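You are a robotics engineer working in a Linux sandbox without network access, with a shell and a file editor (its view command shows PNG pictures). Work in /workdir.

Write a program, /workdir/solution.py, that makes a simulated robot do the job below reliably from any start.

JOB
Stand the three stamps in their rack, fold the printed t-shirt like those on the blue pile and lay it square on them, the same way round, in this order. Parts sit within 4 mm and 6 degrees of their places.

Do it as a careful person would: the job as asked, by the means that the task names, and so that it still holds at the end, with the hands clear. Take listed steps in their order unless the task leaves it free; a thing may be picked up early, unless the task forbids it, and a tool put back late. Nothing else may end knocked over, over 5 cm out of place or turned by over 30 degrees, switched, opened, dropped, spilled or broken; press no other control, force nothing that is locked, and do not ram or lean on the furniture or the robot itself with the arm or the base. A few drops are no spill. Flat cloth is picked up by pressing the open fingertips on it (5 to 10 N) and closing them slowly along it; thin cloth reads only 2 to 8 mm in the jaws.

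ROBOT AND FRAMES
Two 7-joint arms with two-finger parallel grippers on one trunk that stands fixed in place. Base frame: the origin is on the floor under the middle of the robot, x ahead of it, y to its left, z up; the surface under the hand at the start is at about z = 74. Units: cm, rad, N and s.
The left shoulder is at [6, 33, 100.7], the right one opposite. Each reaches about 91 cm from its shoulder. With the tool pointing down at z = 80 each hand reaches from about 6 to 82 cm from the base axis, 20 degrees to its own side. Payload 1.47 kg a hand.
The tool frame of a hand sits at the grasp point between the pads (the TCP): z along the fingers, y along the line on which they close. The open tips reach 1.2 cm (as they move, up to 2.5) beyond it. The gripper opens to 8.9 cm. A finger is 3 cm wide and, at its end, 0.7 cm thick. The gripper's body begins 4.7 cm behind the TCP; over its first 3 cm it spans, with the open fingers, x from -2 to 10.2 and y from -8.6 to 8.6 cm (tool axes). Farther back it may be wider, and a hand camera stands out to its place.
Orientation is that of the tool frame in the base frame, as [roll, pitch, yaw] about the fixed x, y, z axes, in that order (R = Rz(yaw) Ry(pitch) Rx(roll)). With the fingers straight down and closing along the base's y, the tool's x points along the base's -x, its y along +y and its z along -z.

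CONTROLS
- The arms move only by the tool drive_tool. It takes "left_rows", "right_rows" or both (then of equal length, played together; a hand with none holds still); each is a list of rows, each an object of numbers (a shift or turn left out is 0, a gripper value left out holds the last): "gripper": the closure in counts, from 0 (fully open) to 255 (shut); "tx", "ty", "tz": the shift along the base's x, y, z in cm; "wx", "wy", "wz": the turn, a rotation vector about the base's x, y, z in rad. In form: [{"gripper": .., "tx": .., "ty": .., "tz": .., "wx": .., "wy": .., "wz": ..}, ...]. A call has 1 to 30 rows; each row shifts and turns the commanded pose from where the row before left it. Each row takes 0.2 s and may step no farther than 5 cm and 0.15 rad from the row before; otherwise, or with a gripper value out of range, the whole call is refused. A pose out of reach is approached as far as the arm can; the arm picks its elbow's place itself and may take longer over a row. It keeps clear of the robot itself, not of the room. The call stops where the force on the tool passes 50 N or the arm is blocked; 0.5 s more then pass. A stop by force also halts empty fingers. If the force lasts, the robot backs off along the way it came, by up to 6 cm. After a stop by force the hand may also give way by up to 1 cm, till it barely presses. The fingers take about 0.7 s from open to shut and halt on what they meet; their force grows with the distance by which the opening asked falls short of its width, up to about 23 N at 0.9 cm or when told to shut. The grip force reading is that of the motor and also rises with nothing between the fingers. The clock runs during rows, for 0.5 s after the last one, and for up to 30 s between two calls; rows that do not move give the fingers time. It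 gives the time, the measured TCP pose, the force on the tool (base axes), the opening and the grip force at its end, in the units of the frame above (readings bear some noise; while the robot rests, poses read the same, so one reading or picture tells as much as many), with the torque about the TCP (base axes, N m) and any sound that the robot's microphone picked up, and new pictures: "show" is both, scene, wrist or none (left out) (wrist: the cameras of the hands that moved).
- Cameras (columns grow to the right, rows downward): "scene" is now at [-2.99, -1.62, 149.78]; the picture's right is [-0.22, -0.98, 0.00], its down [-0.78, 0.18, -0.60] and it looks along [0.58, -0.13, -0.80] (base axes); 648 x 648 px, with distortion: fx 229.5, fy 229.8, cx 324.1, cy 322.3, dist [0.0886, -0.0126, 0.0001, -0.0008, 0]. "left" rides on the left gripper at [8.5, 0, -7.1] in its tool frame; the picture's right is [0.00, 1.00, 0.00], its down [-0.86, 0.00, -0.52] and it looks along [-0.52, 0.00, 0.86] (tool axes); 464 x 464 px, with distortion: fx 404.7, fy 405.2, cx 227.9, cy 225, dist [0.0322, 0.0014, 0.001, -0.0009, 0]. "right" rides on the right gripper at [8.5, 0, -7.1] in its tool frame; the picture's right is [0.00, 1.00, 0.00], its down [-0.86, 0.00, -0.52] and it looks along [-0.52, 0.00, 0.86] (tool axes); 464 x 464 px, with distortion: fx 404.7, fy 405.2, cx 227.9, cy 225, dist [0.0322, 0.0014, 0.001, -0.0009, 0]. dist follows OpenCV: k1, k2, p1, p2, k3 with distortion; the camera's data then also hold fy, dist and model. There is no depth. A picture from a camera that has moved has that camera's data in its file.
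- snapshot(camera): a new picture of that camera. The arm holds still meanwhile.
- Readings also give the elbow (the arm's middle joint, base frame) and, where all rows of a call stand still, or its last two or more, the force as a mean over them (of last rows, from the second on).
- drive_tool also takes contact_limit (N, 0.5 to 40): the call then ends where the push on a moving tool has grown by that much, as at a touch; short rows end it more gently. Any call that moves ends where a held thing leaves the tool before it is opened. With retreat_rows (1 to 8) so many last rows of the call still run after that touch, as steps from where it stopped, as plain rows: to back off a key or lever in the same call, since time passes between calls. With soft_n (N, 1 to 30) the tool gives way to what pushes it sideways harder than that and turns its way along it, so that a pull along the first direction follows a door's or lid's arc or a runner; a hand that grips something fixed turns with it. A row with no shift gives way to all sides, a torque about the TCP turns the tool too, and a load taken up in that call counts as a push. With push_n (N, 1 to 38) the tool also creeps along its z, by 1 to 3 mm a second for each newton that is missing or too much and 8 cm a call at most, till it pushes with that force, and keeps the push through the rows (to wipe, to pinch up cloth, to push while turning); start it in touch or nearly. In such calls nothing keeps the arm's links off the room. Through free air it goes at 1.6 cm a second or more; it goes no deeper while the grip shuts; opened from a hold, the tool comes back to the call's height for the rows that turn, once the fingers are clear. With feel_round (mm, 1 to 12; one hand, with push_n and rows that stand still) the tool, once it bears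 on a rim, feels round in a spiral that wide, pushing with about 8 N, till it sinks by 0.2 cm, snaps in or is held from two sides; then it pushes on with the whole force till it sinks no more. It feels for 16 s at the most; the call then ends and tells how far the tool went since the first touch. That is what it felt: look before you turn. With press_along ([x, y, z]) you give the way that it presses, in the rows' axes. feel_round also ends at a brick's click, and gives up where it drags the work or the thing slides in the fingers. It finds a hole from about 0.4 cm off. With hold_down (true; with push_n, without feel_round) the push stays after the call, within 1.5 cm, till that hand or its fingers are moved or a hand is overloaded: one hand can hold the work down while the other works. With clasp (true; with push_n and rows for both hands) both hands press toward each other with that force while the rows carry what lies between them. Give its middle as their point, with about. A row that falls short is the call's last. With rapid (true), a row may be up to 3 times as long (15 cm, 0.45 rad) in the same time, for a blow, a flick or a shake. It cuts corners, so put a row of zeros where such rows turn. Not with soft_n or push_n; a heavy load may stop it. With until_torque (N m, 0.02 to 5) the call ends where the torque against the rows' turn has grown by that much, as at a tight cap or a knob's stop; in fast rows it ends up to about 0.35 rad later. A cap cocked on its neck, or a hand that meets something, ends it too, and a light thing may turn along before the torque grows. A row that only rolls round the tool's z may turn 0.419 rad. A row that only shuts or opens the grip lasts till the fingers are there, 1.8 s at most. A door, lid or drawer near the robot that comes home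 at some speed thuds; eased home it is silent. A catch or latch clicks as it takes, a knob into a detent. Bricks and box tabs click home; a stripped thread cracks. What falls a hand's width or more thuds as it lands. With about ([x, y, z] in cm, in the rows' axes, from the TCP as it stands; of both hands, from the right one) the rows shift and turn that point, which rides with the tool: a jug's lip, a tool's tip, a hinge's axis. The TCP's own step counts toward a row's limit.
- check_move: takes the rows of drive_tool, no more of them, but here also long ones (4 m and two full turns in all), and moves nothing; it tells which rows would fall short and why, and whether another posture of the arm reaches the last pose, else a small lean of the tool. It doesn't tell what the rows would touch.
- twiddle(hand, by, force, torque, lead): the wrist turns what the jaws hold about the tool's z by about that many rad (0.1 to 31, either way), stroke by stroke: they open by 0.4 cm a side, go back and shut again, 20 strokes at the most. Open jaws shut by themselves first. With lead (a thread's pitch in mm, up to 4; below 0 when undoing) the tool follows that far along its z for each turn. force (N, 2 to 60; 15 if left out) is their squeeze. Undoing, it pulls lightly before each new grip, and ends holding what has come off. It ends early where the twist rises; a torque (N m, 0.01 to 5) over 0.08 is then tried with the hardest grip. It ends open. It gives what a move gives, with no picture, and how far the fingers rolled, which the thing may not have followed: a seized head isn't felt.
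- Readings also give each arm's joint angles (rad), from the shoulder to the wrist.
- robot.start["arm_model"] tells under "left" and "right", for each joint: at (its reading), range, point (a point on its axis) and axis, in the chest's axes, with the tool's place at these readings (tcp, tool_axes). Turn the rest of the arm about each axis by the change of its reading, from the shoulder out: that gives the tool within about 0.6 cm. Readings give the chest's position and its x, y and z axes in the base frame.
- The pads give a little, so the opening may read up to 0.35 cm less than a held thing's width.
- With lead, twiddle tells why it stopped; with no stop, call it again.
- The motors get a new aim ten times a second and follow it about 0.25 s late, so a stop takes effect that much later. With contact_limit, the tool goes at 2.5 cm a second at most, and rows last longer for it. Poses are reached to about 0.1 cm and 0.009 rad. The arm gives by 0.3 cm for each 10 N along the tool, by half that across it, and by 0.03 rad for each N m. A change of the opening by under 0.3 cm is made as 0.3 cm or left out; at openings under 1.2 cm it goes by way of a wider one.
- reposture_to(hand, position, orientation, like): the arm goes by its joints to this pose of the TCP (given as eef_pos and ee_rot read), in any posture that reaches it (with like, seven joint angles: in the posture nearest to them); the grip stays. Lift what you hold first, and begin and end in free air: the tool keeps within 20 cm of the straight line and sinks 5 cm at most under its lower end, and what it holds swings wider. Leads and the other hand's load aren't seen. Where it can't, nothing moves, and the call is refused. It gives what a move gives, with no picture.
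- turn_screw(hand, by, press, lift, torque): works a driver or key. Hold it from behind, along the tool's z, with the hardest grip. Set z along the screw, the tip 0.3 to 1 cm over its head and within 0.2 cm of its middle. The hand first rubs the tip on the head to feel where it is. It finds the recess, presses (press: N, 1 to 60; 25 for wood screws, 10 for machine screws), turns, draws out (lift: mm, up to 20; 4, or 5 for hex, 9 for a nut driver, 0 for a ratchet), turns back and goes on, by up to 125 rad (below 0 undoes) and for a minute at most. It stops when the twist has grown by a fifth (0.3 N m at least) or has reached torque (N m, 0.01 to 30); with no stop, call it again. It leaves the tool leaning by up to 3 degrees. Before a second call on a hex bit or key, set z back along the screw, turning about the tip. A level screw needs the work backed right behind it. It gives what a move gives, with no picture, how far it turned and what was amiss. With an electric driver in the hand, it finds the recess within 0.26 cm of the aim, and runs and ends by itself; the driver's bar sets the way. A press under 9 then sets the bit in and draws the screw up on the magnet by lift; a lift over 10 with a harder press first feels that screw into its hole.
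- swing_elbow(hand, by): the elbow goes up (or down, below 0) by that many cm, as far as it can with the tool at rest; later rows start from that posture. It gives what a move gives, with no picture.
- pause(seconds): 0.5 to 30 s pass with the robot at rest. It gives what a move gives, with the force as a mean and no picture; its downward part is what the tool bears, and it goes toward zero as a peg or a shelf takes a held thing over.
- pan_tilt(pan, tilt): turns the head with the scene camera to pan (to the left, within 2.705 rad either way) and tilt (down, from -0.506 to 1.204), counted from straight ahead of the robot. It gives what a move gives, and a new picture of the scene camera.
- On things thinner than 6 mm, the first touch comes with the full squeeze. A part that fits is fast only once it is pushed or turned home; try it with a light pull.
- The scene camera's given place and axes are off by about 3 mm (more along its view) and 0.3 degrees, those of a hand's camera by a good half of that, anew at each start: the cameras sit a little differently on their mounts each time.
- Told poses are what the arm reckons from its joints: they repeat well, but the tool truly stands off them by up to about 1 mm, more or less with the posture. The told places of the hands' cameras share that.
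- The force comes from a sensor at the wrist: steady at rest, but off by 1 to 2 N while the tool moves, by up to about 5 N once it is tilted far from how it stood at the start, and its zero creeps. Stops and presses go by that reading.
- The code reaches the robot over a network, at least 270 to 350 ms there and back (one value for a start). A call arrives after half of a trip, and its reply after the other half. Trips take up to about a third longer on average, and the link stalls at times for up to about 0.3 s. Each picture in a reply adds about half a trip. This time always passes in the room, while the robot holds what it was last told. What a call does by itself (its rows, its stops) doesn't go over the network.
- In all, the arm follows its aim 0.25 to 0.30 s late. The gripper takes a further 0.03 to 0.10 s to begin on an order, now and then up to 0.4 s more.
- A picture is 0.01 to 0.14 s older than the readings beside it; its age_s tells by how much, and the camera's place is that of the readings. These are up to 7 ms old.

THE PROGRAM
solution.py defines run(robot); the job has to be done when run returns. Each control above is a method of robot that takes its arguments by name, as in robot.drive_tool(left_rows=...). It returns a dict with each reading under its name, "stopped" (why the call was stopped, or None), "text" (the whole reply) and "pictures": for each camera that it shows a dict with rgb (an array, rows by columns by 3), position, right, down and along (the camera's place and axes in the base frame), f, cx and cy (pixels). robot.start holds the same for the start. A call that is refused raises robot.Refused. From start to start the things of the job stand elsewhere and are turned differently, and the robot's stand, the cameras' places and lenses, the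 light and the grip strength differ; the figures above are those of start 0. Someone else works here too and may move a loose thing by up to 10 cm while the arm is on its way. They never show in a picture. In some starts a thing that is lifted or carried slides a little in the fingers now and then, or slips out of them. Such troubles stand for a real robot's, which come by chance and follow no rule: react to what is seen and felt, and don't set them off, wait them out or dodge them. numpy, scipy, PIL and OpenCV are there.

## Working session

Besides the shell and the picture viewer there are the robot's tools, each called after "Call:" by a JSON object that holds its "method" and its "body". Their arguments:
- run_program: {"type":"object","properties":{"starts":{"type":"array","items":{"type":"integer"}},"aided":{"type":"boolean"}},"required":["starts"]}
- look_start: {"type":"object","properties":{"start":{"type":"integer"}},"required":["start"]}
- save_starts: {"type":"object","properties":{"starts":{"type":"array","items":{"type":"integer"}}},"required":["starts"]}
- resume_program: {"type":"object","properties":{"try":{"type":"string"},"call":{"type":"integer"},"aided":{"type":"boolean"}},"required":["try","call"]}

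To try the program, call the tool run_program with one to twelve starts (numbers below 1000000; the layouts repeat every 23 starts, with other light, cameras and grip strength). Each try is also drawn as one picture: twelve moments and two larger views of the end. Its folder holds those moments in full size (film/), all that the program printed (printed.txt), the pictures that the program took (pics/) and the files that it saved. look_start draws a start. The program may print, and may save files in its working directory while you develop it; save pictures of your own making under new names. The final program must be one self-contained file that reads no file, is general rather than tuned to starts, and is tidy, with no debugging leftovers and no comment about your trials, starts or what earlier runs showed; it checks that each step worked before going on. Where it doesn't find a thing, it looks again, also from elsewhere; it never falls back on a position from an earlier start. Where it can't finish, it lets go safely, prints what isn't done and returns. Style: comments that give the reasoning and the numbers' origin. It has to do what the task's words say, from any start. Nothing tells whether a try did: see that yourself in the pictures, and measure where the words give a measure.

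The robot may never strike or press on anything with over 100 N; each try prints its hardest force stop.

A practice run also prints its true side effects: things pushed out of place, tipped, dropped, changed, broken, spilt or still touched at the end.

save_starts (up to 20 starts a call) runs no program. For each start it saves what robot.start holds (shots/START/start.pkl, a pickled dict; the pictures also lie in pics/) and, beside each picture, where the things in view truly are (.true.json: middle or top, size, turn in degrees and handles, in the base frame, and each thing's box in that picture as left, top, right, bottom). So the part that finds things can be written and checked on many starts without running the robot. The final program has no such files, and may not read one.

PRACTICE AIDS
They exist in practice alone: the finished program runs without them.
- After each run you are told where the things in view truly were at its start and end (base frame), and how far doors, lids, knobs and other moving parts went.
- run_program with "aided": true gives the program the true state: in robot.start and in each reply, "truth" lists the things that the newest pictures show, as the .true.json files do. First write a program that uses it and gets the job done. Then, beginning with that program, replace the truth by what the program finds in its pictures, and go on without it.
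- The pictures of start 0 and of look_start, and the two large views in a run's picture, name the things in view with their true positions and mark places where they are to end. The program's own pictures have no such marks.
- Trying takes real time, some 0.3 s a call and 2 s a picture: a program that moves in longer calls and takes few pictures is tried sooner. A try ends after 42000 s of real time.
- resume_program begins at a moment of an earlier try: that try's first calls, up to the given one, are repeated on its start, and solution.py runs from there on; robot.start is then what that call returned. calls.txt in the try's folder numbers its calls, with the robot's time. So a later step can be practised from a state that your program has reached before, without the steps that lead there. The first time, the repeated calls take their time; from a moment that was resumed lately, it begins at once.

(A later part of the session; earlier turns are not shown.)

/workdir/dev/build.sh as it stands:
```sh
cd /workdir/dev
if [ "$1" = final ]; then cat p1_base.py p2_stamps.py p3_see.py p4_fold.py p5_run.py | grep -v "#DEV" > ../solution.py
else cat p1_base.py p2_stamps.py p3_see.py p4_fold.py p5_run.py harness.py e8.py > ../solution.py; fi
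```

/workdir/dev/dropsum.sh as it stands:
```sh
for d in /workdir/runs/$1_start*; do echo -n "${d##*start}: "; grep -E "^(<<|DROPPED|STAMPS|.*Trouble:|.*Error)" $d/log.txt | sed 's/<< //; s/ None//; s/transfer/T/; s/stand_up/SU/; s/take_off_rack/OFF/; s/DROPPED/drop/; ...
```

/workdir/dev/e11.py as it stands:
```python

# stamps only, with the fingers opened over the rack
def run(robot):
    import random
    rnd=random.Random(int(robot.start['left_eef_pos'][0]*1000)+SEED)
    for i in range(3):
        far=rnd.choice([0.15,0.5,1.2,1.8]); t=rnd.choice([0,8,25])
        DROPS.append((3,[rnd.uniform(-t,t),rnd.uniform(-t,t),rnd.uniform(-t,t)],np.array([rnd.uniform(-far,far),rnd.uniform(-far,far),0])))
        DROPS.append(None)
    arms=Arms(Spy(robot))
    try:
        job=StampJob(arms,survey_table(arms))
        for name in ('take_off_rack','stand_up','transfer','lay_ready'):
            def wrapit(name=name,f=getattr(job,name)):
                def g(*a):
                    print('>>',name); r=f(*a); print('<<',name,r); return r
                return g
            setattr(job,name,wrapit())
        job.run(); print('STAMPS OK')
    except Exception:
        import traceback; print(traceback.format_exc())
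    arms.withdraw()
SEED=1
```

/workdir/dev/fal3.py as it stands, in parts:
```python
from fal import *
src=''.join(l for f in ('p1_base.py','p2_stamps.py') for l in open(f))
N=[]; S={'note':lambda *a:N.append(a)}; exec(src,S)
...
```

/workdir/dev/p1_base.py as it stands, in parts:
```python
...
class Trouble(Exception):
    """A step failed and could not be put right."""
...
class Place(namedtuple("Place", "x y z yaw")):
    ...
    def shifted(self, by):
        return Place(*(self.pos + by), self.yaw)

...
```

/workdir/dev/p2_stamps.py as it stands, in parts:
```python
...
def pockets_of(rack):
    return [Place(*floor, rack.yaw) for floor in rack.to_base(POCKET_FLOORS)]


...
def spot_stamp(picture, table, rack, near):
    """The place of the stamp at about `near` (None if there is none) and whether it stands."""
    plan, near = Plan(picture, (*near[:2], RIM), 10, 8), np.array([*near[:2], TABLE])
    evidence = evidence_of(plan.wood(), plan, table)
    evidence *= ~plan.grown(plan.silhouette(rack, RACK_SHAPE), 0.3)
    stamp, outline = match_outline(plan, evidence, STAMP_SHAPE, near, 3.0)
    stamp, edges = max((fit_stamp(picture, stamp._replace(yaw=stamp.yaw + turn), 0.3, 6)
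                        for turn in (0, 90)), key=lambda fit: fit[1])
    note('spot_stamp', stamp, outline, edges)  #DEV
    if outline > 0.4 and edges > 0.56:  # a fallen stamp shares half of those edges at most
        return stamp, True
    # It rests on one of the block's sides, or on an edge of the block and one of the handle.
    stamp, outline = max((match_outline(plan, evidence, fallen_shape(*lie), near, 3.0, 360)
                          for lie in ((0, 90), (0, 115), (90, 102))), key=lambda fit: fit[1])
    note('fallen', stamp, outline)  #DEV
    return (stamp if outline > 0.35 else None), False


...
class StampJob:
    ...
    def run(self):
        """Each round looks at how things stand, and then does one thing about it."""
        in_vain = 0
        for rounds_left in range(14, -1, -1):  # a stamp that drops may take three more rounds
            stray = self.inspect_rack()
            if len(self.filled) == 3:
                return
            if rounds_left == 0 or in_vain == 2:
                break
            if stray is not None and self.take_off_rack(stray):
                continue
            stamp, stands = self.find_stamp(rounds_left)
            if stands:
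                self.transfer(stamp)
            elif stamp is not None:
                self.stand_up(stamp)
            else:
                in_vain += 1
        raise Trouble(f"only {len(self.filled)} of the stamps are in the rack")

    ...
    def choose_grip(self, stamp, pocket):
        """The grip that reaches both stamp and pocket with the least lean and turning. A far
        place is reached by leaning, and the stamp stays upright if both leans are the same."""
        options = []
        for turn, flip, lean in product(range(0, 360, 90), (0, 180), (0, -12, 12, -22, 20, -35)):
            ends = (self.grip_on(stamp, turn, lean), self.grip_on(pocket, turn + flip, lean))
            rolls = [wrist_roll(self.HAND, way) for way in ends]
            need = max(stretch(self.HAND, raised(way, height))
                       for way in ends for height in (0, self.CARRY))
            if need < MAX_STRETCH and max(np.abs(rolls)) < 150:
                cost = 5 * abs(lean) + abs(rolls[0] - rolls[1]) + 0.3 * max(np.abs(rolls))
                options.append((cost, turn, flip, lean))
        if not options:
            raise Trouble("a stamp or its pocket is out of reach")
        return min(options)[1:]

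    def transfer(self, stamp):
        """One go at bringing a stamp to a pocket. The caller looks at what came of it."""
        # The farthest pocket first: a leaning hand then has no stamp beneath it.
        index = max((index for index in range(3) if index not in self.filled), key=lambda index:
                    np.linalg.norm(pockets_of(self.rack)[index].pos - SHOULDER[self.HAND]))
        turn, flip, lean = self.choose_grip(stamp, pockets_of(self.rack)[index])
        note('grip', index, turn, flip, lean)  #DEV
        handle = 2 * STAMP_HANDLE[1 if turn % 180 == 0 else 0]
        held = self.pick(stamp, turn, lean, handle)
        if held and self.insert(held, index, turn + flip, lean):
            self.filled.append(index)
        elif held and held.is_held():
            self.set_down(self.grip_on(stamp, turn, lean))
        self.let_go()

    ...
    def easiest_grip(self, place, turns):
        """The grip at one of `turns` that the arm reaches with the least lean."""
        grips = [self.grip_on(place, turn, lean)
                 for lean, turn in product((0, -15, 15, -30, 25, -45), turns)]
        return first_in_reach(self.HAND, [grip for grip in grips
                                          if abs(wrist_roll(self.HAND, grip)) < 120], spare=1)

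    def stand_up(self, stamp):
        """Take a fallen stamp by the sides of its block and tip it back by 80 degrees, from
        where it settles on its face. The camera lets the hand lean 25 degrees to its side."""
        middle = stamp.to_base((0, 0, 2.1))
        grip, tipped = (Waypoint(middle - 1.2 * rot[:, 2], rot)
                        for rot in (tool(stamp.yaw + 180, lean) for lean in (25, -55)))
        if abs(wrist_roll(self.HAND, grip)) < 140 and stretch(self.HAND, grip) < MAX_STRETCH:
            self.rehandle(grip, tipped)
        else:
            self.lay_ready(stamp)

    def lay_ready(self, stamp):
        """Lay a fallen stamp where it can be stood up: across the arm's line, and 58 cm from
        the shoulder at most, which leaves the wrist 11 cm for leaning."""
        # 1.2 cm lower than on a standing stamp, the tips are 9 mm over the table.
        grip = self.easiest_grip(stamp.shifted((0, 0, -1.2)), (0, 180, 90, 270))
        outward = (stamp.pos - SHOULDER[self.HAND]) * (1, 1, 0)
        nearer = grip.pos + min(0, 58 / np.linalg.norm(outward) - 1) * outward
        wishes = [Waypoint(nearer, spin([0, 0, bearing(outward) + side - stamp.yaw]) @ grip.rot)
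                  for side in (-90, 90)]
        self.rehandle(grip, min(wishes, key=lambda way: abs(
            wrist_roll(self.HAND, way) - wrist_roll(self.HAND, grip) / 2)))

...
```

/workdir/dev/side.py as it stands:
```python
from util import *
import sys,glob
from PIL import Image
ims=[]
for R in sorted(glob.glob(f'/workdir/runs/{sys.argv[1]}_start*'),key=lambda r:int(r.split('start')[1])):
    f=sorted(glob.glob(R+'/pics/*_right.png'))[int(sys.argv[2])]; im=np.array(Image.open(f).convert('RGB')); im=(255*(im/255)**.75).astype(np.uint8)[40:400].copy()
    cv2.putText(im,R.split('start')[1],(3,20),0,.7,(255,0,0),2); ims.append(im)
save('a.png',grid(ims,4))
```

```bash
cd /workdir/dev; python - <<'E'
def sub(path, old, new):
    s=open(path).read(); assert s.count(old)==1,(path,old); open(path,'w').write(s.replace(old,new))
sub('p2_stamps.py','''    if outline > 0.4 and edges > 0.56:  # a fallen stamp shares half of those edges at most
''','''    if min(outline, edges) > 0.56:  # a fallen stamp shares about half of either at most
''')
sub('p2_stamps.py','''range(14, -1, -1):  # a stamp that drops may take three more rounds''','''range(23, -1, -1):  # a stamp that drops may take four more rounds''')
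sub('p2_stamps.py','''        """The grip that reaches both stamp and pocket with the least lean and turning. A far
        place is reached by leaning, and the stamp stays upright if both leans are the same."""
''','''        """The grip that reaches both stamp and pocket with the least lean and turning, or None.
        A far place is reached by leaning, and the stamp stays upright if both leans are alike."""
''')
sub('p2_stamps.py','''        if not options:
            raise Trouble("a stamp or its pocket is out of reach")
        return min(options)[1:]
''','''        return min(options)[1:] if options else None
''')
sub('p2_stamps.py','''        turn, flip, lean = self.choose_grip(stamp, pockets_of(self.rack)[index])
''','''        grip = self.choose_grip(stamp, pockets_of(self.rack)[index])
        if grip is None:
            self.bring_near(stamp)
            return
        turn, flip, lean = grip
''')
sub('p2_stamps.py','''            self.lay_ready(stamp)

    def lay_ready(self, stamp):
        """Lay a fallen stamp where it can be stood up: across the arm's line, and 58 cm from
        the shoulder at most, which leaves the wrist 11 cm for leaning."""
        # 1.2 cm lower than on a standing stamp, the tips are 9 mm over the table.
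        grip = self.easiest_grip(stamp.shifted((0, 0, -1.2)), (0, 180, 90, 270))
''','''            # 1.2 cm lower than on a standing stamp, the tips are 9 mm over the table.
            self.bring_near(stamp.shifted((0, 0, -1.2)))

    def bring_near(self, stamp):
        """Put a stamp where the next round can deal with it: across the arm's line, and 58 cm
        from the shoulder at most, which leaves the wrist 11 cm for leaning."""
        grip = self.easiest_grip(stamp, (0, 180, 90, 270))
''')
E
sed -i 's/lay_ready/bring_near/' e11.py dropsum.sh
cat p1_base.py p2_stamps.py p3_see.py p4_fold.py p5_run.py harness.py e11.py > ../solution.py
```

```text
(no output)
```

Call:
{"method": "run_program", "body": {"starts": [20,22,21,3,5,7], "aided": true}}

```text
start 20: the program ran to its end; ended at 605 s after 217 calls; force stops 0; side effects: none; picture: runs/056_start20/film.png
truly, at the start (base frame, cm): stamp rack middle [65.5, 32.0, 75.0], turned 27.0 degrees; carved stamp middle [38.5, 33.8, 76.3], turned 22.0 degrees; carved stamp middle [53.2, 17.2, 76.3], turned -131.0 degrees; carved stamp middle [42.7, 10.9, 76.3], turned -99.0 degrees; printed t-shirt middle [60.1, -10.0, 74.2], its own corners (two of the hem, then the upper outer ends) [[37.0, 6.7, 74.2], [37.0, -26.6, 74.2], [71.6, -35.2, 74.3], [71.6, 15.2, 74.3]], the middle of its top edge [80.4, -10.0, 74.2], 100% lying open
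truly, at the end (base frame, cm): stamp rack middle [65.9, 32.2, 75.0], turned 22.0 degrees; carved stamp middle [63.7, 37.9, 77.3], turned -158.0 degrees; carved stamp middle [68.3, 26.5, 77.3], turned -158.0 degrees; carved stamp middle [66.0, 32.2, 77.3], turned 21.0 degrees; printed t-shirt middle [60.1, -10.0, 74.2], its own corners (two of the hem, then the upper outer ends) [[37.0, 6.7, 74.2], [37.0, -26.6, 74.2], [71.6, -35.2, 74.3], [71.6, 15.2, 74.3]], the middle of its top edge [80.4, -10.0, 74.2], 100% lying open

start 22: the program ran to its end; ended at 476 s after 167 calls; force stops 0; side effects: none; picture: runs/056_start22/film.png
truly, at the start (base frame, cm): stamp rack middle [62.8, 26.8, 75.0], turned -74.0 degrees; carved stamp middle [60.0, 6.9, 76.3], turned 127.0 degrees; carved stamp middle [51.1, 5.1, 76.3], turned -57.0 degrees; carved stamp middle [41.7, 3.8, 76.3], turned 88.0 degrees; printed t-shirt middle [60.1, -20.0, 74.2], its own corners (two of the hem, then the upper outer ends) [[37.0, -3.3, 74.2], [37.0, -36.6, 74.2], [71.6, -45.2, 74.3], [71.6, 5.2, 74.3]], the middle of its top edge [80.4, -20.0, 74.2], 100% lying open
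truly, at the end (base frame, cm): stamp rack middle [62.1, 27.2, 75.0], turned -75.0 degrees; carved stamp middle [56.2, 25.5, 77.3], turned -75.0 degrees; carved stamp middle [68.2, 28.7, 77.3], turned -75.0 degrees; carved stamp middle [62.2, 27.1, 77.3], turned 106.0 degrees; printed t-shirt middle [60.1, -20.0, 74.2], its own corners (two of the hem, then the upper outer ends) [[37.0, -3.3, 74.2], [37.0, -36.6, 74.2], [71.6, -45.2, 74.3], [71.6, 5.2, 74.3]], the middle of its top edge [80.4, -20.0, 74.2], 100% lying open

start 21: the program ran to its end; ended at 266 s after 106 calls; force stops 0; side effects: none; picture: runs/056_start21/film.png
truly, at the start (base frame, cm): stamp rack middle [59.5, 24.6, 75.0], turned -109.0 degrees; carved stamp middle [37.7, 18.2, 76.3], turned 138.0 degrees; carved stamp middle [66.5, 11.3, 76.3], turned -49.0 degrees; carved stamp middle [39.8, 5.5, 76.3], turned 179.0 degrees; printed t-shirt middle [60.1, -20.0, 74.2], its own corners (two of the hem, then the upper outer ends) [[37.0, -3.3, 74.2], [37.0, -36.6, 74.2], [71.6, -45.2, 74.3], [71.6, 5.2, 74.3]], the middle of its top edge [80.4, -20.0, 74.2], 100% lying open
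truly, at the end (base frame, cm): stamp rack middle [59.0, 24.4, 75.0], turned -109.0 degrees; carved stamp middle [64.9, 22.5, 77.3], turned 71.0 degrees; carved stamp middle [59.0, 24.5, 77.3], turned 71.0 degrees; carved stamp middle [53.2, 26.4, 77.3], turned -109.0 degrees; printed t-shirt middle [60.1, -20.0, 74.2], its own corners (two of the hem, then the upper outer ends) [[37.0, -3.3, 74.2], [37.0, -36.6, 74.2], [71.6, -45.2, 74.3], [71.5, 5.1, 74.5]], the middle of its top edge [80.4, -20.0, 74.2], 100% lying open; folded blue t-shirt middle [51.4, -56.3, 77.1], turned -84.0 degrees; folded blue t-shirt middle [52.8, -56.7, 75.0], turned -87.0 degrees

start 3: the program ran to its end; ended at 415 s after 159 calls; force stops 0; side effects: none; picture: runs/056_start3/film.png
truly, at the start (base frame, cm): stamp rack middle [66.5, 21.9, 75.0], turned -172.0 degrees; carved stamp middle [53.7, 10.3, 76.3], turned 59.0 degrees; carved stamp middle [51.5, 27.2, 76.3], turned 165.0 degrees; carved stamp middle [43.0, 14.1, 76.3], turned -87.0 degrees; printed t-shirt middle [65.1, -15.0, 74.2], its own corners (two of the hem, then the upper outer ends) [[42.0, 1.7, 74.2], [42.0, -31.6, 74.2], [76.6, -40.2, 74.3], [76.6, 10.2, 74.3]], the middle of its top edge [85.4, -15.0, 74.2], 100% lying open
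truly, at the end (base frame, cm): stamp rack middle [66.4, 22.2, 75.0], turned -173.0 degrees; carved stamp middle [65.7, 28.3, 77.3], turned -173.0 degrees; carved stamp middle [67.3, 16.0, 77.3], turned -173.0 degrees; carved stamp middle [66.5, 22.2, 77.3], turned 7.0 degrees; printed t-shirt middle [65.1, -15.0, 74.2], its own corners (two of the hem, then the upper outer ends) [[42.0, 1.7, 74.2], [42.0, -31.6, 74.2], [76.6, -40.2, 74.3], [76.6, 10.2, 74.3]], the middle of its top edge [85.4, -15.0, 74.2], 100% lying open

start 5: the program ran to its end; ended at 338 s after 124 calls; force stops 0; side effects: none; picture: runs/056_start5/film.png
truly, at the start (base frame, cm): stamp rack middle [73.0, 28.8, 75.0], turned 97.0 degrees; carved stamp middle [49.8, 31.0, 76.3], turned -42.0 degrees; carved stamp middle [47.8, 14.5, 76.3], turned -64.0 degrees; carved stamp middle [58.1, 35.7, 76.3], turned -4.0 degrees; printed t-shirt middle [65.1, -10.0, 74.2], its own corners (two of the hem, then the upper outer ends) [[42.0, 6.7, 74.2], [42.0, -26.6, 74.2], [76.6, -35.2, 74.3], [76.6, 15.2, 74.3]], the middle of its top edge [85.4, -10.0, 74.2], 100% lying open
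truly, at the end (base frame, cm): stamp rack middle [72.3, 29.4, 75.0], turned 98.0 degrees; carved stamp middle [72.4, 29.3, 77.3], turned -82.0 degrees; carved stamp middle [66.3, 28.5, 77.3], turned -82.0 degrees; carved stamp middle [78.6, 30.1, 77.3], turned -83.0 degrees; printed t-shirt middle [65.1, -10.0, 74.2], its own corners (two of the hem, then the upper outer ends) [[42.0, 6.7, 74.2], [42.0, -26.6, 74.2], [76.6, -35.2, 74.3], [76.6, 15.2, 74.3]], the middle of its top edge [85.4, -10.0, 74.2], 100% lying open; folded blue t-shirt middle [56.0, -43.9, 77.1], turned -99.0 degrees

start 7: the program ran to its end; ended at 426 s after 155 calls; force stops 0; side effects: none; picture: runs/056_start7/film.png
truly, at the start (base frame, cm): stamp rack middle [54.9, 11.7, 75.0], turned -85.0 degrees; carved stamp middle [38.0, 11.6, 76.3], turned -103.0 degrees; carved stamp middle [40.2, -4.3, 76.3], turned 2.0 degrees; carved stamp middle [51.1, -10.3, 76.3], turned -4.0 degrees; printed t-shirt middle [60.1, -30.0, 74.2], its own corners (two of the hem, then the upper outer ends) [[37.0, -13.3, 74.2], [37.0, -46.6, 74.2], [71.6, -55.2, 74.3], [71.6, -4.8, 74.3]], the middle of its top edge [80.4, -30.0, 74.2], 100% lying open
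truly, at the end (base frame, cm): stamp rack middle [54.4, 12.0, 75.0], turned -84.0 degrees; carved stamp middle [48.3, 11.4, 77.3], turned 96.0 degrees; carved stamp middle [54.5, 11.9, 77.3], turned 96.0 degrees; carved stamp middle [60.7, 12.6, 77.3], turned 96.0 degrees; printed t-shirt middle [60.1, -30.0, 74.2], its own corners (two of the hem, then the upper outer ends) [[37.0, -13.3, 74.2], [37.0, -46.6, 74.2], [71.6, -55.2, 74.3], [71.6, -4.8, 74.3]], the middle of its top edge [80.4, -30.0, 74.2], 100% lying open
```

```bash
cd /workdir; sh dev/dropsum.sh 056
```

```text
20: drop T T drop T SU T drop T (lay) SU SU T (lay) SU SU OFF False T OFF False T STAMPS OK  short:0 ref:0
21: drop T T drop T T SU drop T T STAMPS OK  short:0 ref:0
22: drop T T drop T OFF True SU T (lay) SU SU drop T OFF True T STAMPS OK  short:0 ref:0
3: drop T T drop T OFF True T drop T OFF True T (lay) SU SU T STAMPS OK  short:0 ref:0
5: drop T OFF True T drop T OFF True T drop T OFF True T STAMPS OK  short:0 ref:0
7: drop T OFF True T drop T OFF True T (lay) SU SU drop T OFF True T STAMPS OK  short:0 ref:0
```

```bash
cd /workdir/dev; sh build.sh final; cd ..; awk 'length>100' solution.py; grep -c "DEV" solution.py; python -m pyflakes solution.py 2>&1 | head; python -m py_compile solution.py; wc -l solution.py; cp solution.py dev/solution_v057.py
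```

```text
0
python3.13: No module named pyflakes
1736 solution.py
```

Call:
{"method": "run_program", "body": {"starts": [135,136,137,138,139,140,141,142,143,144,148,149]}}

```text
start 135: the program ran to its end; ended at 460 s after 164 calls; force stops 0; side effects: none; picture: runs/057_start135/film.png
truly, at the start (base frame, cm): stamp rack middle [65.5, 32.0, 75.0], turned 27.0 degrees; carved stamp middle [38.5, 33.8, 76.3], turned 22.0 degrees; carved stamp middle [53.2, 17.2, 76.3], turned -131.0 degrees; carved stamp middle [42.7, 10.9, 76.3], turned -99.0 degrees; printed t-shirt middle [60.1, -10.0, 74.2], its own corners (two of the hem, then the upper outer ends) [[37.0, 6.7, 74.2], [37.0, -26.6, 74.2], [71.6, -35.2, 74.3], [71.6, 15.2, 74.3]], the middle of its top edge [80.4, -10.0, 74.2], 100% lying open
truly, at the end (base frame, cm): stamp rack middle [65.1, 32.1, 75.0], turned 27.0 degrees; carved stamp middle [62.4, 37.6, 77.3], turned 26.0 degrees; carved stamp middle [65.2, 32.1, 77.3], turned -153.0 degrees; carved stamp middle [68.1, 26.6, 77.3], turned -152.0 degrees; printed t-shirt middle [61.9, -48.7, 79.3], its own corners (two of the hem, then the upper outer ends) [[69.7, -46.3, 79.8], [68.6, -53.3, 79.0], [68.9, -47.5, 78.7], [64.8, -54.5, 79.8]], the middle of its top edge [73.0, -52.5, 78.3], 28% lying open
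The three stamps stand in their rack.
The t-shirt lies on the pile, with its edges up to 1.0 cm and its size 0.3 cm beyond the pile's, and its print 0.8 cm off theirs.

start 136: the program ran to its end; ended at 447 s after 159 calls; force stops 0; side effects: none; picture: runs/057_start136/film.png
truly, at the start (base frame, cm): stamp rack middle [59.5, 24.6, 75.0], turned -109.0 degrees; carved stamp middle [37.7, 18.2, 76.3], turned 138.0 degrees; carved stamp middle [66.5, 11.3, 76.3], turned -49.0 degrees; carved stamp middle [39.8, 5.5, 76.3], turned 179.0 degrees; printed t-shirt middle [60.1, -20.0, 74.2], its own corners (two of the hem, then the upper outer ends) [[37.0, -3.3, 74.2], [37.0, -36.6, 74.2], [71.6, -45.2, 74.3], [71.6, 5.2, 74.3]], the middle of its top edge [80.4, -20.0, 74.2], 100% lying open
truly, at the end (base frame, cm): stamp rack middle [59.3, 24.7, 75.0], turned -109.0 degrees; carved stamp middle [59.4, 24.8, 77.3], turned 71.0 degrees; carved stamp middle [65.2, 22.8, 77.3], turned -109.0 degrees; carved stamp middle [53.5, 26.8, 77.3], turned -109.0 degrees; printed t-shirt middle [49.4, -56.8, 79.2], its own corners (two of the hem, then the upper outer ends) [[56.8, -53.5, 78.8], [58.2, -58.1, 79.2], [54.5, -53.6, 78.7], [54.3, -61.4, 79.5]], the middle of its top edge [61.0, -56.1, 78.3], 28% lying open; folded blue t-shirt middle [51.4, -56.3, 77.1], turned -84.0 degrees
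The three stamps stand in their rack.
The t-shirt lies on the pile, with its edges up to 0.5 cm and its size 0.1 cm beyond the pile's, and its print 1.4 cm off theirs.

start 137: the program ran to its end; ended at 485 s after 180 calls; force stops 0; side effects: none; picture: runs/057_start137/film.png
truly, at the start (base frame, cm): stamp rack middle [62.8, 26.8, 75.0], turned -74.0 degrees; carved stamp middle [60.0, 6.9, 76.3], turned 127.0 degrees; carved stamp middle [51.1, 5.1, 76.3], turned -57.0 degrees; carved stamp middle [41.7, 3.8, 76.3], turned 88.0 degrees; printed t-shirt middle [60.1, -20.0, 74.2], its own corners (two of the hem, then the upper outer ends) [[37.0, -3.3, 74.2], [37.0, -36.6, 74.2], [71.6, -45.2, 74.3], [71.6, 5.2, 74.3]], the middle of its top edge [80.4, -20.0, 74.2], 100% lying open
truly, at the end (base frame, cm): stamp rack middle [62.5, 26.9, 75.0], turned -74.0 degrees; carved stamp middle [68.5, 28.6, 77.3], turned 106.0 degrees; carved stamp middle [62.6, 26.9, 77.3], turned -74.0 degrees; carved stamp middle [56.6, 25.2, 77.3], turned 106.0 degrees; printed t-shirt middle [60.3, -59.2, 79.3], its own corners (two of the hem, then the upper outer ends) [[67.1, -53.1, 79.7], [68.9, -61.8, 79.0], [65.8, -56.3, 79.6], [63.1, -64.6, 79.5]], the middle of its top edge [71.5, -59.5, 78.3], 28% lying open
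The three stamps stand in their rack.
The t-shirt lies on the pile, with its edges up to 1.2 cm and its size 0.8 cm beyond the pile's, and its print 0.6 cm off theirs.

start 138: the program ran to its end; ended at 473 s after 175 calls; force stops 0; side effects: none; picture: runs/057_start138/film.png
truly, at the start (base frame, cm): stamp rack middle [57.5, 13.5, 75.0], turned 180.0 degrees; carved stamp middle [41.9, 6.9, 76.3], turned 143.0 degrees; carved stamp middle [48.8, 26.9, 76.3], turned -168.0 degrees; carved stamp middle [47.8, 16.4, 76.3], turned 112.0 degrees; printed t-shirt middle [60.1, -20.0, 74.2], its own corners (two of the hem, then the upper outer ends) [[37.0, -3.3, 74.2], [37.0, -36.6, 74.2], [71.6, -45.2, 74.3], [71.6, 5.2, 74.3]], the middle of its top edge [80.4, -20.0, 74.2], 100% lying open
truly, at the end (base frame, cm): stamp rack middle [56.9, 14.0, 75.0], turned -179.0 degrees; carved stamp middle [57.0, 14.0, 77.3], turned 180.0 degrees; carved stamp middle [56.9, 20.1, 77.3], turned 180.0 degrees; carved stamp middle [57.1, 7.8, 77.3], turned -179.0 degrees; printed t-shirt middle [53.2, -59.0, 79.3], its own corners (two of the hem, then the upper outer ends) [[60.6, -55.5, 79.1], [61.1, -61.9, 79.0], [59.7, -56.0, 78.9], [56.5, -63.2, 79.4]], the middle of its top edge [65.1, -58.7, 78.3], 28% lying open; folded blue t-shirt middle [54.7, -59.0, 77.1], turned -92.0 degrees
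The three stamps stand in their rack.
The t-shirt lies on the pile, with its edges up to 0.6 cm and its size 0.8 cm beyond the pile's, and its print 1.0 cm off theirs.

start 139: the program ran to its end; ended at 582 s after 222 calls; force stops 0; side effects: none; picture: runs/057_start139/film.png
truly, at the start (base frame, cm): stamp rack middle [43.0, 39.3, 75.0], turned 146.0 degrees; carved stamp middle [45.3, 7.9, 76.3], turned -146.0 degrees; carved stamp middle [48.5, 17.3, 76.3], turned -104.0 degrees; carved stamp middle [62.3, 16.2, 76.3], turned -65.0 degrees; printed t-shirt middle [55.1, -15.0, 74.2], its own corners (two of the hem, then the upper outer ends) [[32.0, 1.7, 74.2], [32.0, -31.6, 74.2], [66.6, -40.2, 74.3], [66.6, 10.2, 74.3]], the middle of its top edge [75.4, -15.0, 74.2], 100% lying open
truly, at the end (base frame, cm): stamp rack middle [42.6, 39.1, 75.0], turned 145.0 degrees; carved stamp middle [42.7, 39.2, 77.3], turned -34.0 degrees; carved stamp middle [39.2, 34.0, 77.3], turned -34.0 degrees; carved stamp middle [46.3, 44.2, 77.3], turned -35.0 degrees; printed t-shirt middle [50.1, -53.7, 79.3], its own corners (two of the hem, then the upper outer ends) [[59.0, -50.3, 78.9], [57.8, -58.8, 79.2], [56.6, -51.9, 78.6], [53.5, -59.3, 79.6]], the middle of its top edge [61.5, -55.4, 78.3], 28% lying open; folded blue t-shirt middle [52.0, -52.9, 77.1], turned -94.0 degrees; folded blue t-shirt middle [53.0, -54.1, 75.0], turned -96.0 degrees
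The three stamps stand in their rack.
The t-shirt lies on the pile, with its edges up to 1.7 cm and its size 0.9 cm beyond the pile's, and its print 1.5 cm off theirs.

start 140: the program ran to its end; ended at 463 s after 169 calls; force stops 0; side effects: none; picture: runs/057_start140/film.png
truly, at the start (base frame, cm): stamp rack middle [73.5, 23.8, 75.0], turned -161.0 degrees; carved stamp middle [58.0, 36.3, 76.3], turned -142.0 degrees; carved stamp middle [43.6, 17.3, 76.3], turned -40.0 degrees; carved stamp middle [63.2, 20.9, 76.3], turned 4.0 degrees; printed t-shirt middle [65.1, -15.0, 74.2], its own corners (two of the hem, then the upper outer ends) [[42.0, 1.7, 74.2], [42.0, -31.6, 74.2], [76.6, -40.2, 74.3], [76.6, 10.2, 74.3]], the middle of its top edge [85.4, -15.0, 74.2], 100% lying open
truly, at the end (base frame, cm): stamp rack middle [72.9, 24.0, 75.0], turned -160.0 degrees; carved stamp middle [70.8, 29.8, 77.3], turned -161.0 degrees; carved stamp middle [75.1, 18.1, 77.3], turned 21.0 degrees; carved stamp middle [72.9, 23.9, 77.3], turned 20.0 degrees; printed t-shirt middle [54.5, -48.8, 79.3], its own corners (two of the hem, then the upper outer ends) [[63.5, -44.6, 79.0], [63.8, -51.8, 78.8], [59.5, -46.4, 78.8], [59.0, -54.1, 79.7]], the middle of its top edge [65.7, -50.1, 78.3], 29% lying open; folded blue t-shirt middle [56.2, -48.6, 77.1], turned -95.0 degrees
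The three stamps stand in their rack.
The t-shirt lies on the pile, with its edges up to 0.5 cm and its size 1.0 cm beyond the pile's, and its print 1.6 cm off theirs.

start 141: the program ran to its end; ended at 481 s after 169 calls; force stops 0; side effects: none; picture: runs/057_start141/film.png
truly, at the start (base frame, cm): stamp rack middle [66.5, 21.9, 75.0], turned -172.0 degrees; carved stamp middle [53.7, 10.3, 76.3], turned 59.0 degrees; carved stamp middle [51.5, 27.2, 76.3], turned 165.0 degrees; carved stamp middle [43.0, 14.1, 76.3], turned -87.0 degrees; printed t-shirt middle [65.1, -15.0, 74.2], its own corners (two of the hem, then the upper outer ends) [[42.0, 1.7, 74.2], [42.0, -31.6, 74.2], [76.6, -40.2, 74.3], [76.6, 10.2, 74.3]], the middle of its top edge [85.4, -15.0, 74.2], 100% lying open
truly, at the end (base frame, cm): stamp rack middle [66.0, 22.3, 75.0], turned -172.0 degrees; carved stamp middle [66.1, 22.3, 77.3], turned 7.0 degrees; carved stamp middle [65.3, 28.4, 77.3], turned -173.0 degrees; carved stamp middle [66.9, 16.2, 77.3], turned 8.0 degrees; printed t-shirt middle [63.1, -53.7, 79.4], its own corners (two of the hem, then the upper outer ends) [[71.7, -50.9, 79.7], [71.9, -56.6, 78.8], [69.6, -51.4, 79.2], [66.3, -58.9, 79.5]], the middle of its top edge [74.3, -54.4, 78.3], 28% lying open
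The three stamps stand in their rack.
The t-shirt lies on the pile, with its edges up to 0.5 cm and its size 0.4 cm beyond the pile's, and its print 0.5 cm off theirs.

start 142: the program ran to its end; ended at 482 s after 169 calls; force stops 0; side effects: none; picture: runs/057_start142/film.png
truly, at the start (base frame, cm): stamp rack middle [65.5, 29.1, 75.0], turned -174.0 degrees; carved stamp middle [44.8, 11.5, 76.3], turned 112.0 degrees; carved stamp middle [55.7, -0.6, 76.3], turned -89.0 degrees; carved stamp middle [48.2, 4.2, 76.3], turned -172.0 degrees; printed t-shirt middle [65.1, -25.0, 74.2], its own corners (two of the hem, then the upper outer ends) [[42.0, -8.3, 74.2], [42.0, -41.6, 74.2], [76.6, -50.2, 74.3], [76.6, 0.2, 74.3]], the middle of its top edge [85.4, -25.0, 74.2], 100% lying open
truly, at the end (base frame, cm): stamp rack middle [65.1, 29.6, 75.0], turned -173.0 degrees; carved stamp middle [65.2, 29.5, 77.3], turned -173.0 degrees; carved stamp middle [65.9, 23.4, 77.3], turned 8.0 degrees; carved stamp middle [64.4, 35.7, 77.3], turned -174.0 degrees; printed t-shirt middle [57.7, -65.8, 79.3], its own corners (two of the hem, then the upper outer ends) [[61.7, -60.4, 79.2], [68.6, -67.6, 78.8], [62.4, -60.2, 79.2], [63.0, -68.5, 79.5]], the middle of its top edge [67.7, -60.9, 78.3], 28% lying open
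The three stamps stand in their rack.
The t-shirt lies on the pile, with its edges up to 1.3 cm and its size 1.7 cm beyond the pile's, and its print 1.2 cm off theirs.

start 143: the program ran to its end; ended at 493 s after 179 calls; force stops 0; side effects: none; picture: runs/057_start143/film.png
truly, at the start (base frame, cm): stamp rack middle [73.0, 28.8, 75.0], turned 97.0 degrees; carved stamp middle [49.8, 31.0, 76.3], turned -42.0 degrees; carved stamp middle [47.8, 14.5, 76.3], turned -64.0 degrees; carved stamp middle [58.1, 35.7, 76.3], turned -4.0 degrees; printed t-shirt middle [65.1, -10.0, 74.2], its own corners (two of the hem, then the upper outer ends) [[42.0, 6.7, 74.2], [42.0, -26.6, 74.2], [76.6, -35.2, 74.3], [76.6, 15.2, 74.3]], the middle of its top edge [85.4, -10.0, 74.2], 100% lying open
truly, at the end (base frame, cm): stamp rack middle [72.6, 29.0, 75.0], turned 96.0 degrees; carved stamp middle [78.9, 29.6, 77.3], turned -84.0 degrees; carved stamp middle [66.5, 28.2, 77.3], turned -83.0 degrees; carved stamp middle [72.7, 28.9, 77.3], turned -84.0 degrees; printed t-shirt middle [54.1, -43.6, 79.3], its own corners (two of the hem, then the upper outer ends) [[61.7, -42.3, 78.8], [62.4, -47.7, 79.0], [58.8, -40.2, 79.2], [56.6, -49.9, 79.5]], the middle of its top edge [65.7, -44.7, 78.3], 28% lying open; folded blue t-shirt middle [56.0, -43.9, 77.1], turned -99.0 degrees
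The three stamps stand in their rack.
The t-shirt lies on the pile, with its edges up to 1.1 cm and its size 0.9 cm beyond the pile's, and its print 1.2 cm off theirs.

start 144: the program ran to its end; ended at 478 s after 169 calls; force stops 0; side effects: none; picture: runs/057_start144/film.png
truly, at the start (base frame, cm): stamp rack middle [71.0, 27.4, 75.0], turned -111.0 degrees; carved stamp middle [70.2, 15.3, 76.3], turned 98.0 degrees; carved stamp middle [57.0, 2.0, 76.3], turned -91.0 degrees; carved stamp middle [51.9, 19.0, 76.3], turned -20.0 degrees; printed t-shirt middle [65.1, -20.0, 74.2], its own corners (two of the hem, then the upper outer ends) [[42.0, -3.3, 74.2], [42.0, -36.6, 74.2], [76.6, -45.2, 74.3], [76.6, 5.2, 74.3]], the middle of its top edge [85.4, -20.0, 74.2], 100% lying open
truly, at the end (base frame, cm): stamp rack middle [70.5, 27.2, 75.0], turned -110.0 degrees; carved stamp middle [76.4, 25.1, 77.3], turned 71.0 degrees; carved stamp middle [64.7, 29.3, 77.3], turned -111.0 degrees; carved stamp middle [70.6, 27.2, 77.3], turned 70.0 degrees; printed t-shirt middle [58.7, -57.3, 79.3], its own corners (two of the hem, then the upper outer ends) [[67.4, -51.1, 79.0], [67.0, -60.7, 79.0], [63.6, -54.0, 79.1], [62.5, -62.4, 79.5]], the middle of its top edge [70.0, -56.6, 78.3], 28% lying open
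The three stamps stand in their rack.
The t-shirt lies on the pile, with its edges up to 1.6 cm and its size 0.9 cm beyond the pile's, and its print 0.5 cm off theirs.

start 148: the program ran to its end; ended at 448 s after 164 calls; force stops 0; side effects: none; picture: runs/057_start148/film.png
truly, at the start (base frame, cm): stamp rack middle [59.4, 32.5, 75.0], turned 93.0 degrees; carved stamp middle [55.1, 8.2, 76.3], turned -180.0 degrees; carved stamp middle [63.7, 22.2, 76.3], turned -40.0 degrees; carved stamp middle [44.8, 16.0, 76.3], turned -17.0 degrees; printed t-shirt middle [60.1, -15.0, 74.2], its own corners (two of the hem, then the upper outer ends) [[37.0, 1.7, 74.2], [37.0, -31.6, 74.2], [71.6, -40.2, 74.3], [71.6, 10.2, 74.3]], the middle of its top edge [80.4, -15.0, 74.2], 100% lying open
truly, at the end (base frame, cm): stamp rack middle [59.2, 32.9, 75.0], turned 92.0 degrees; carved stamp middle [53.1, 32.6, 77.3], turned -87.0 degrees; carved stamp middle [65.4, 33.0, 77.3], turned -89.0 degrees; carved stamp middle [59.3, 32.9, 77.3], turned 93.0 degrees; printed t-shirt middle [48.7, -52.9, 79.3], its own corners (two of the hem, then the upper outer ends) [[55.2, -47.3, 79.7], [57.2, -56.6, 79.3], [54.7, -50.1, 78.6], [51.2, -53.9, 79.1]], the middle of its top edge [59.9, -51.8, 78.3], 29% lying open; folded blue t-shirt middle [50.3, -52.8, 77.1], turned -85.0 degrees; folded blue t-shirt middle [51.6, -53.3, 75.0], turned -88.0 degrees
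The three stamps stand in their rack.
The t-shirt lies on the pile, with its edges up to 0.5 cm and its size 0.3 cm beyond the pile's, and its print 1.1 cm off theirs.

start 149: the program ran to its end; ended at 549 s after 192 calls; force stops 0; side effects: none; picture: runs/057_start149/film.png
truly, at the start (base frame, cm): stamp rack middle [74.0, 19.0, 75.0], turned 53.0 degrees; carved stamp middle [49.0, -3.5, 76.3], turned -133.0 degrees; carved stamp middle [57.9, 0.8, 76.3], turned 102.0 degrees; carved stamp middle [68.4, -9.0, 76.3], turned 162.0 degrees; printed t-shirt middle [70.1, -30.0, 74.2], its own corners (two of the hem, then the upper outer ends) [[47.0, -13.3, 74.2], [47.0, -46.6, 74.2], [81.6, -55.2, 74.3], [81.6, -4.8, 74.3]], the middle of its top edge [90.4, -30.0, 74.2], 100% lying open
truly, at the end (base frame, cm): stamp rack middle [73.2, 19.0, 75.0], turned 53.0 degrees; carved stamp middle [78.3, 15.2, 77.3], turned -126.0 degrees; carved stamp middle [73.3, 19.0, 77.3], turned 53.0 degrees; carved stamp middle [68.4, 22.6, 77.3], turned -127.0 degrees; printed t-shirt middle [69.8, -68.4, 79.4], its own corners (two of the hem, then the upper outer ends) [[77.0, -65.9, 79.5], [78.6, -71.8, 79.1], [75.9, -65.3, 79.6], [73.3, -73.0, 79.6]], the middle of its top edge [81.1, -68.8, 78.3], 27% lying open
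The three stamps stand in their rack.
The t-shirt lies on the pile, with its edges up to 0.6 cm and its size -0.0 cm beyond the pile's, and its print 0.5 cm off theirs.
```

```bash
cd /workdir; for d in runs/057_start*; do echo "${d##*start}: left pics $(ls $d/pics | grep -c left.png) $(cat $d/printed.txt | tr '\n' ' ' | sed 's/The three stamps stand in their rack./S./; s/The t-shirt lies on the pile, with its//')"; done; cd dev; python side.py 057 -1; cp a.png final057.png
```

```text
135: left pics 23 S.  edges up to 1.0 cm and its size 0.3 cm beyond the pile's, and its print 0.8 cm off theirs. 
136: left pics 23 S.  edges up to 0.5 cm and its size 0.1 cm beyond the pile's, and its print 1.4 cm off theirs. 
137: left pics 30 S.  edges up to 1.2 cm and its size 0.8 cm beyond the pile's, and its print 0.6 cm off theirs. 
138: left pics 27 S.  edges up to 0.6 cm and its size 0.8 cm beyond the pile's, and its print 1.0 cm off theirs. 
139: left pics 45 S.  edges up to 1.7 cm and its size 0.9 cm beyond the pile's, and its print 1.5 cm off theirs. 
140: left pics 23 S.  edges up to 0.5 cm and its size 1.0 cm beyond the pile's, and its print 1.6 cm off theirs. 
141: left pics 23 S.  edges up to 0.5 cm and its size 0.4 cm beyond the pile's, and its print 0.5 cm off theirs. 
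142: left pics 23 S.  edges up to 1.3 cm and its size 1.7 cm beyond the pile's, and its print 1.2 cm off theirs. 
143: left pics 23 S.  edges up to 1.1 cm and its size 0.9 cm beyond the pile's, and its print 1.2 cm off theirs. 
144: left pics 23 S.  edges up to 1.6 cm and its size 0.9 cm beyond the pile's, and its print 0.5 cm off theirs. 
148: left pics 23 S.  edges up to 0.5 cm and its size 0.3 cm beyond the pile's, and its print 1.1 cm off theirs. 
149: left pics 29 S.  edges up to 0.6 cm and its size -0.0 cm beyond the pile's, and its print 0.5 cm off theirs. 
```

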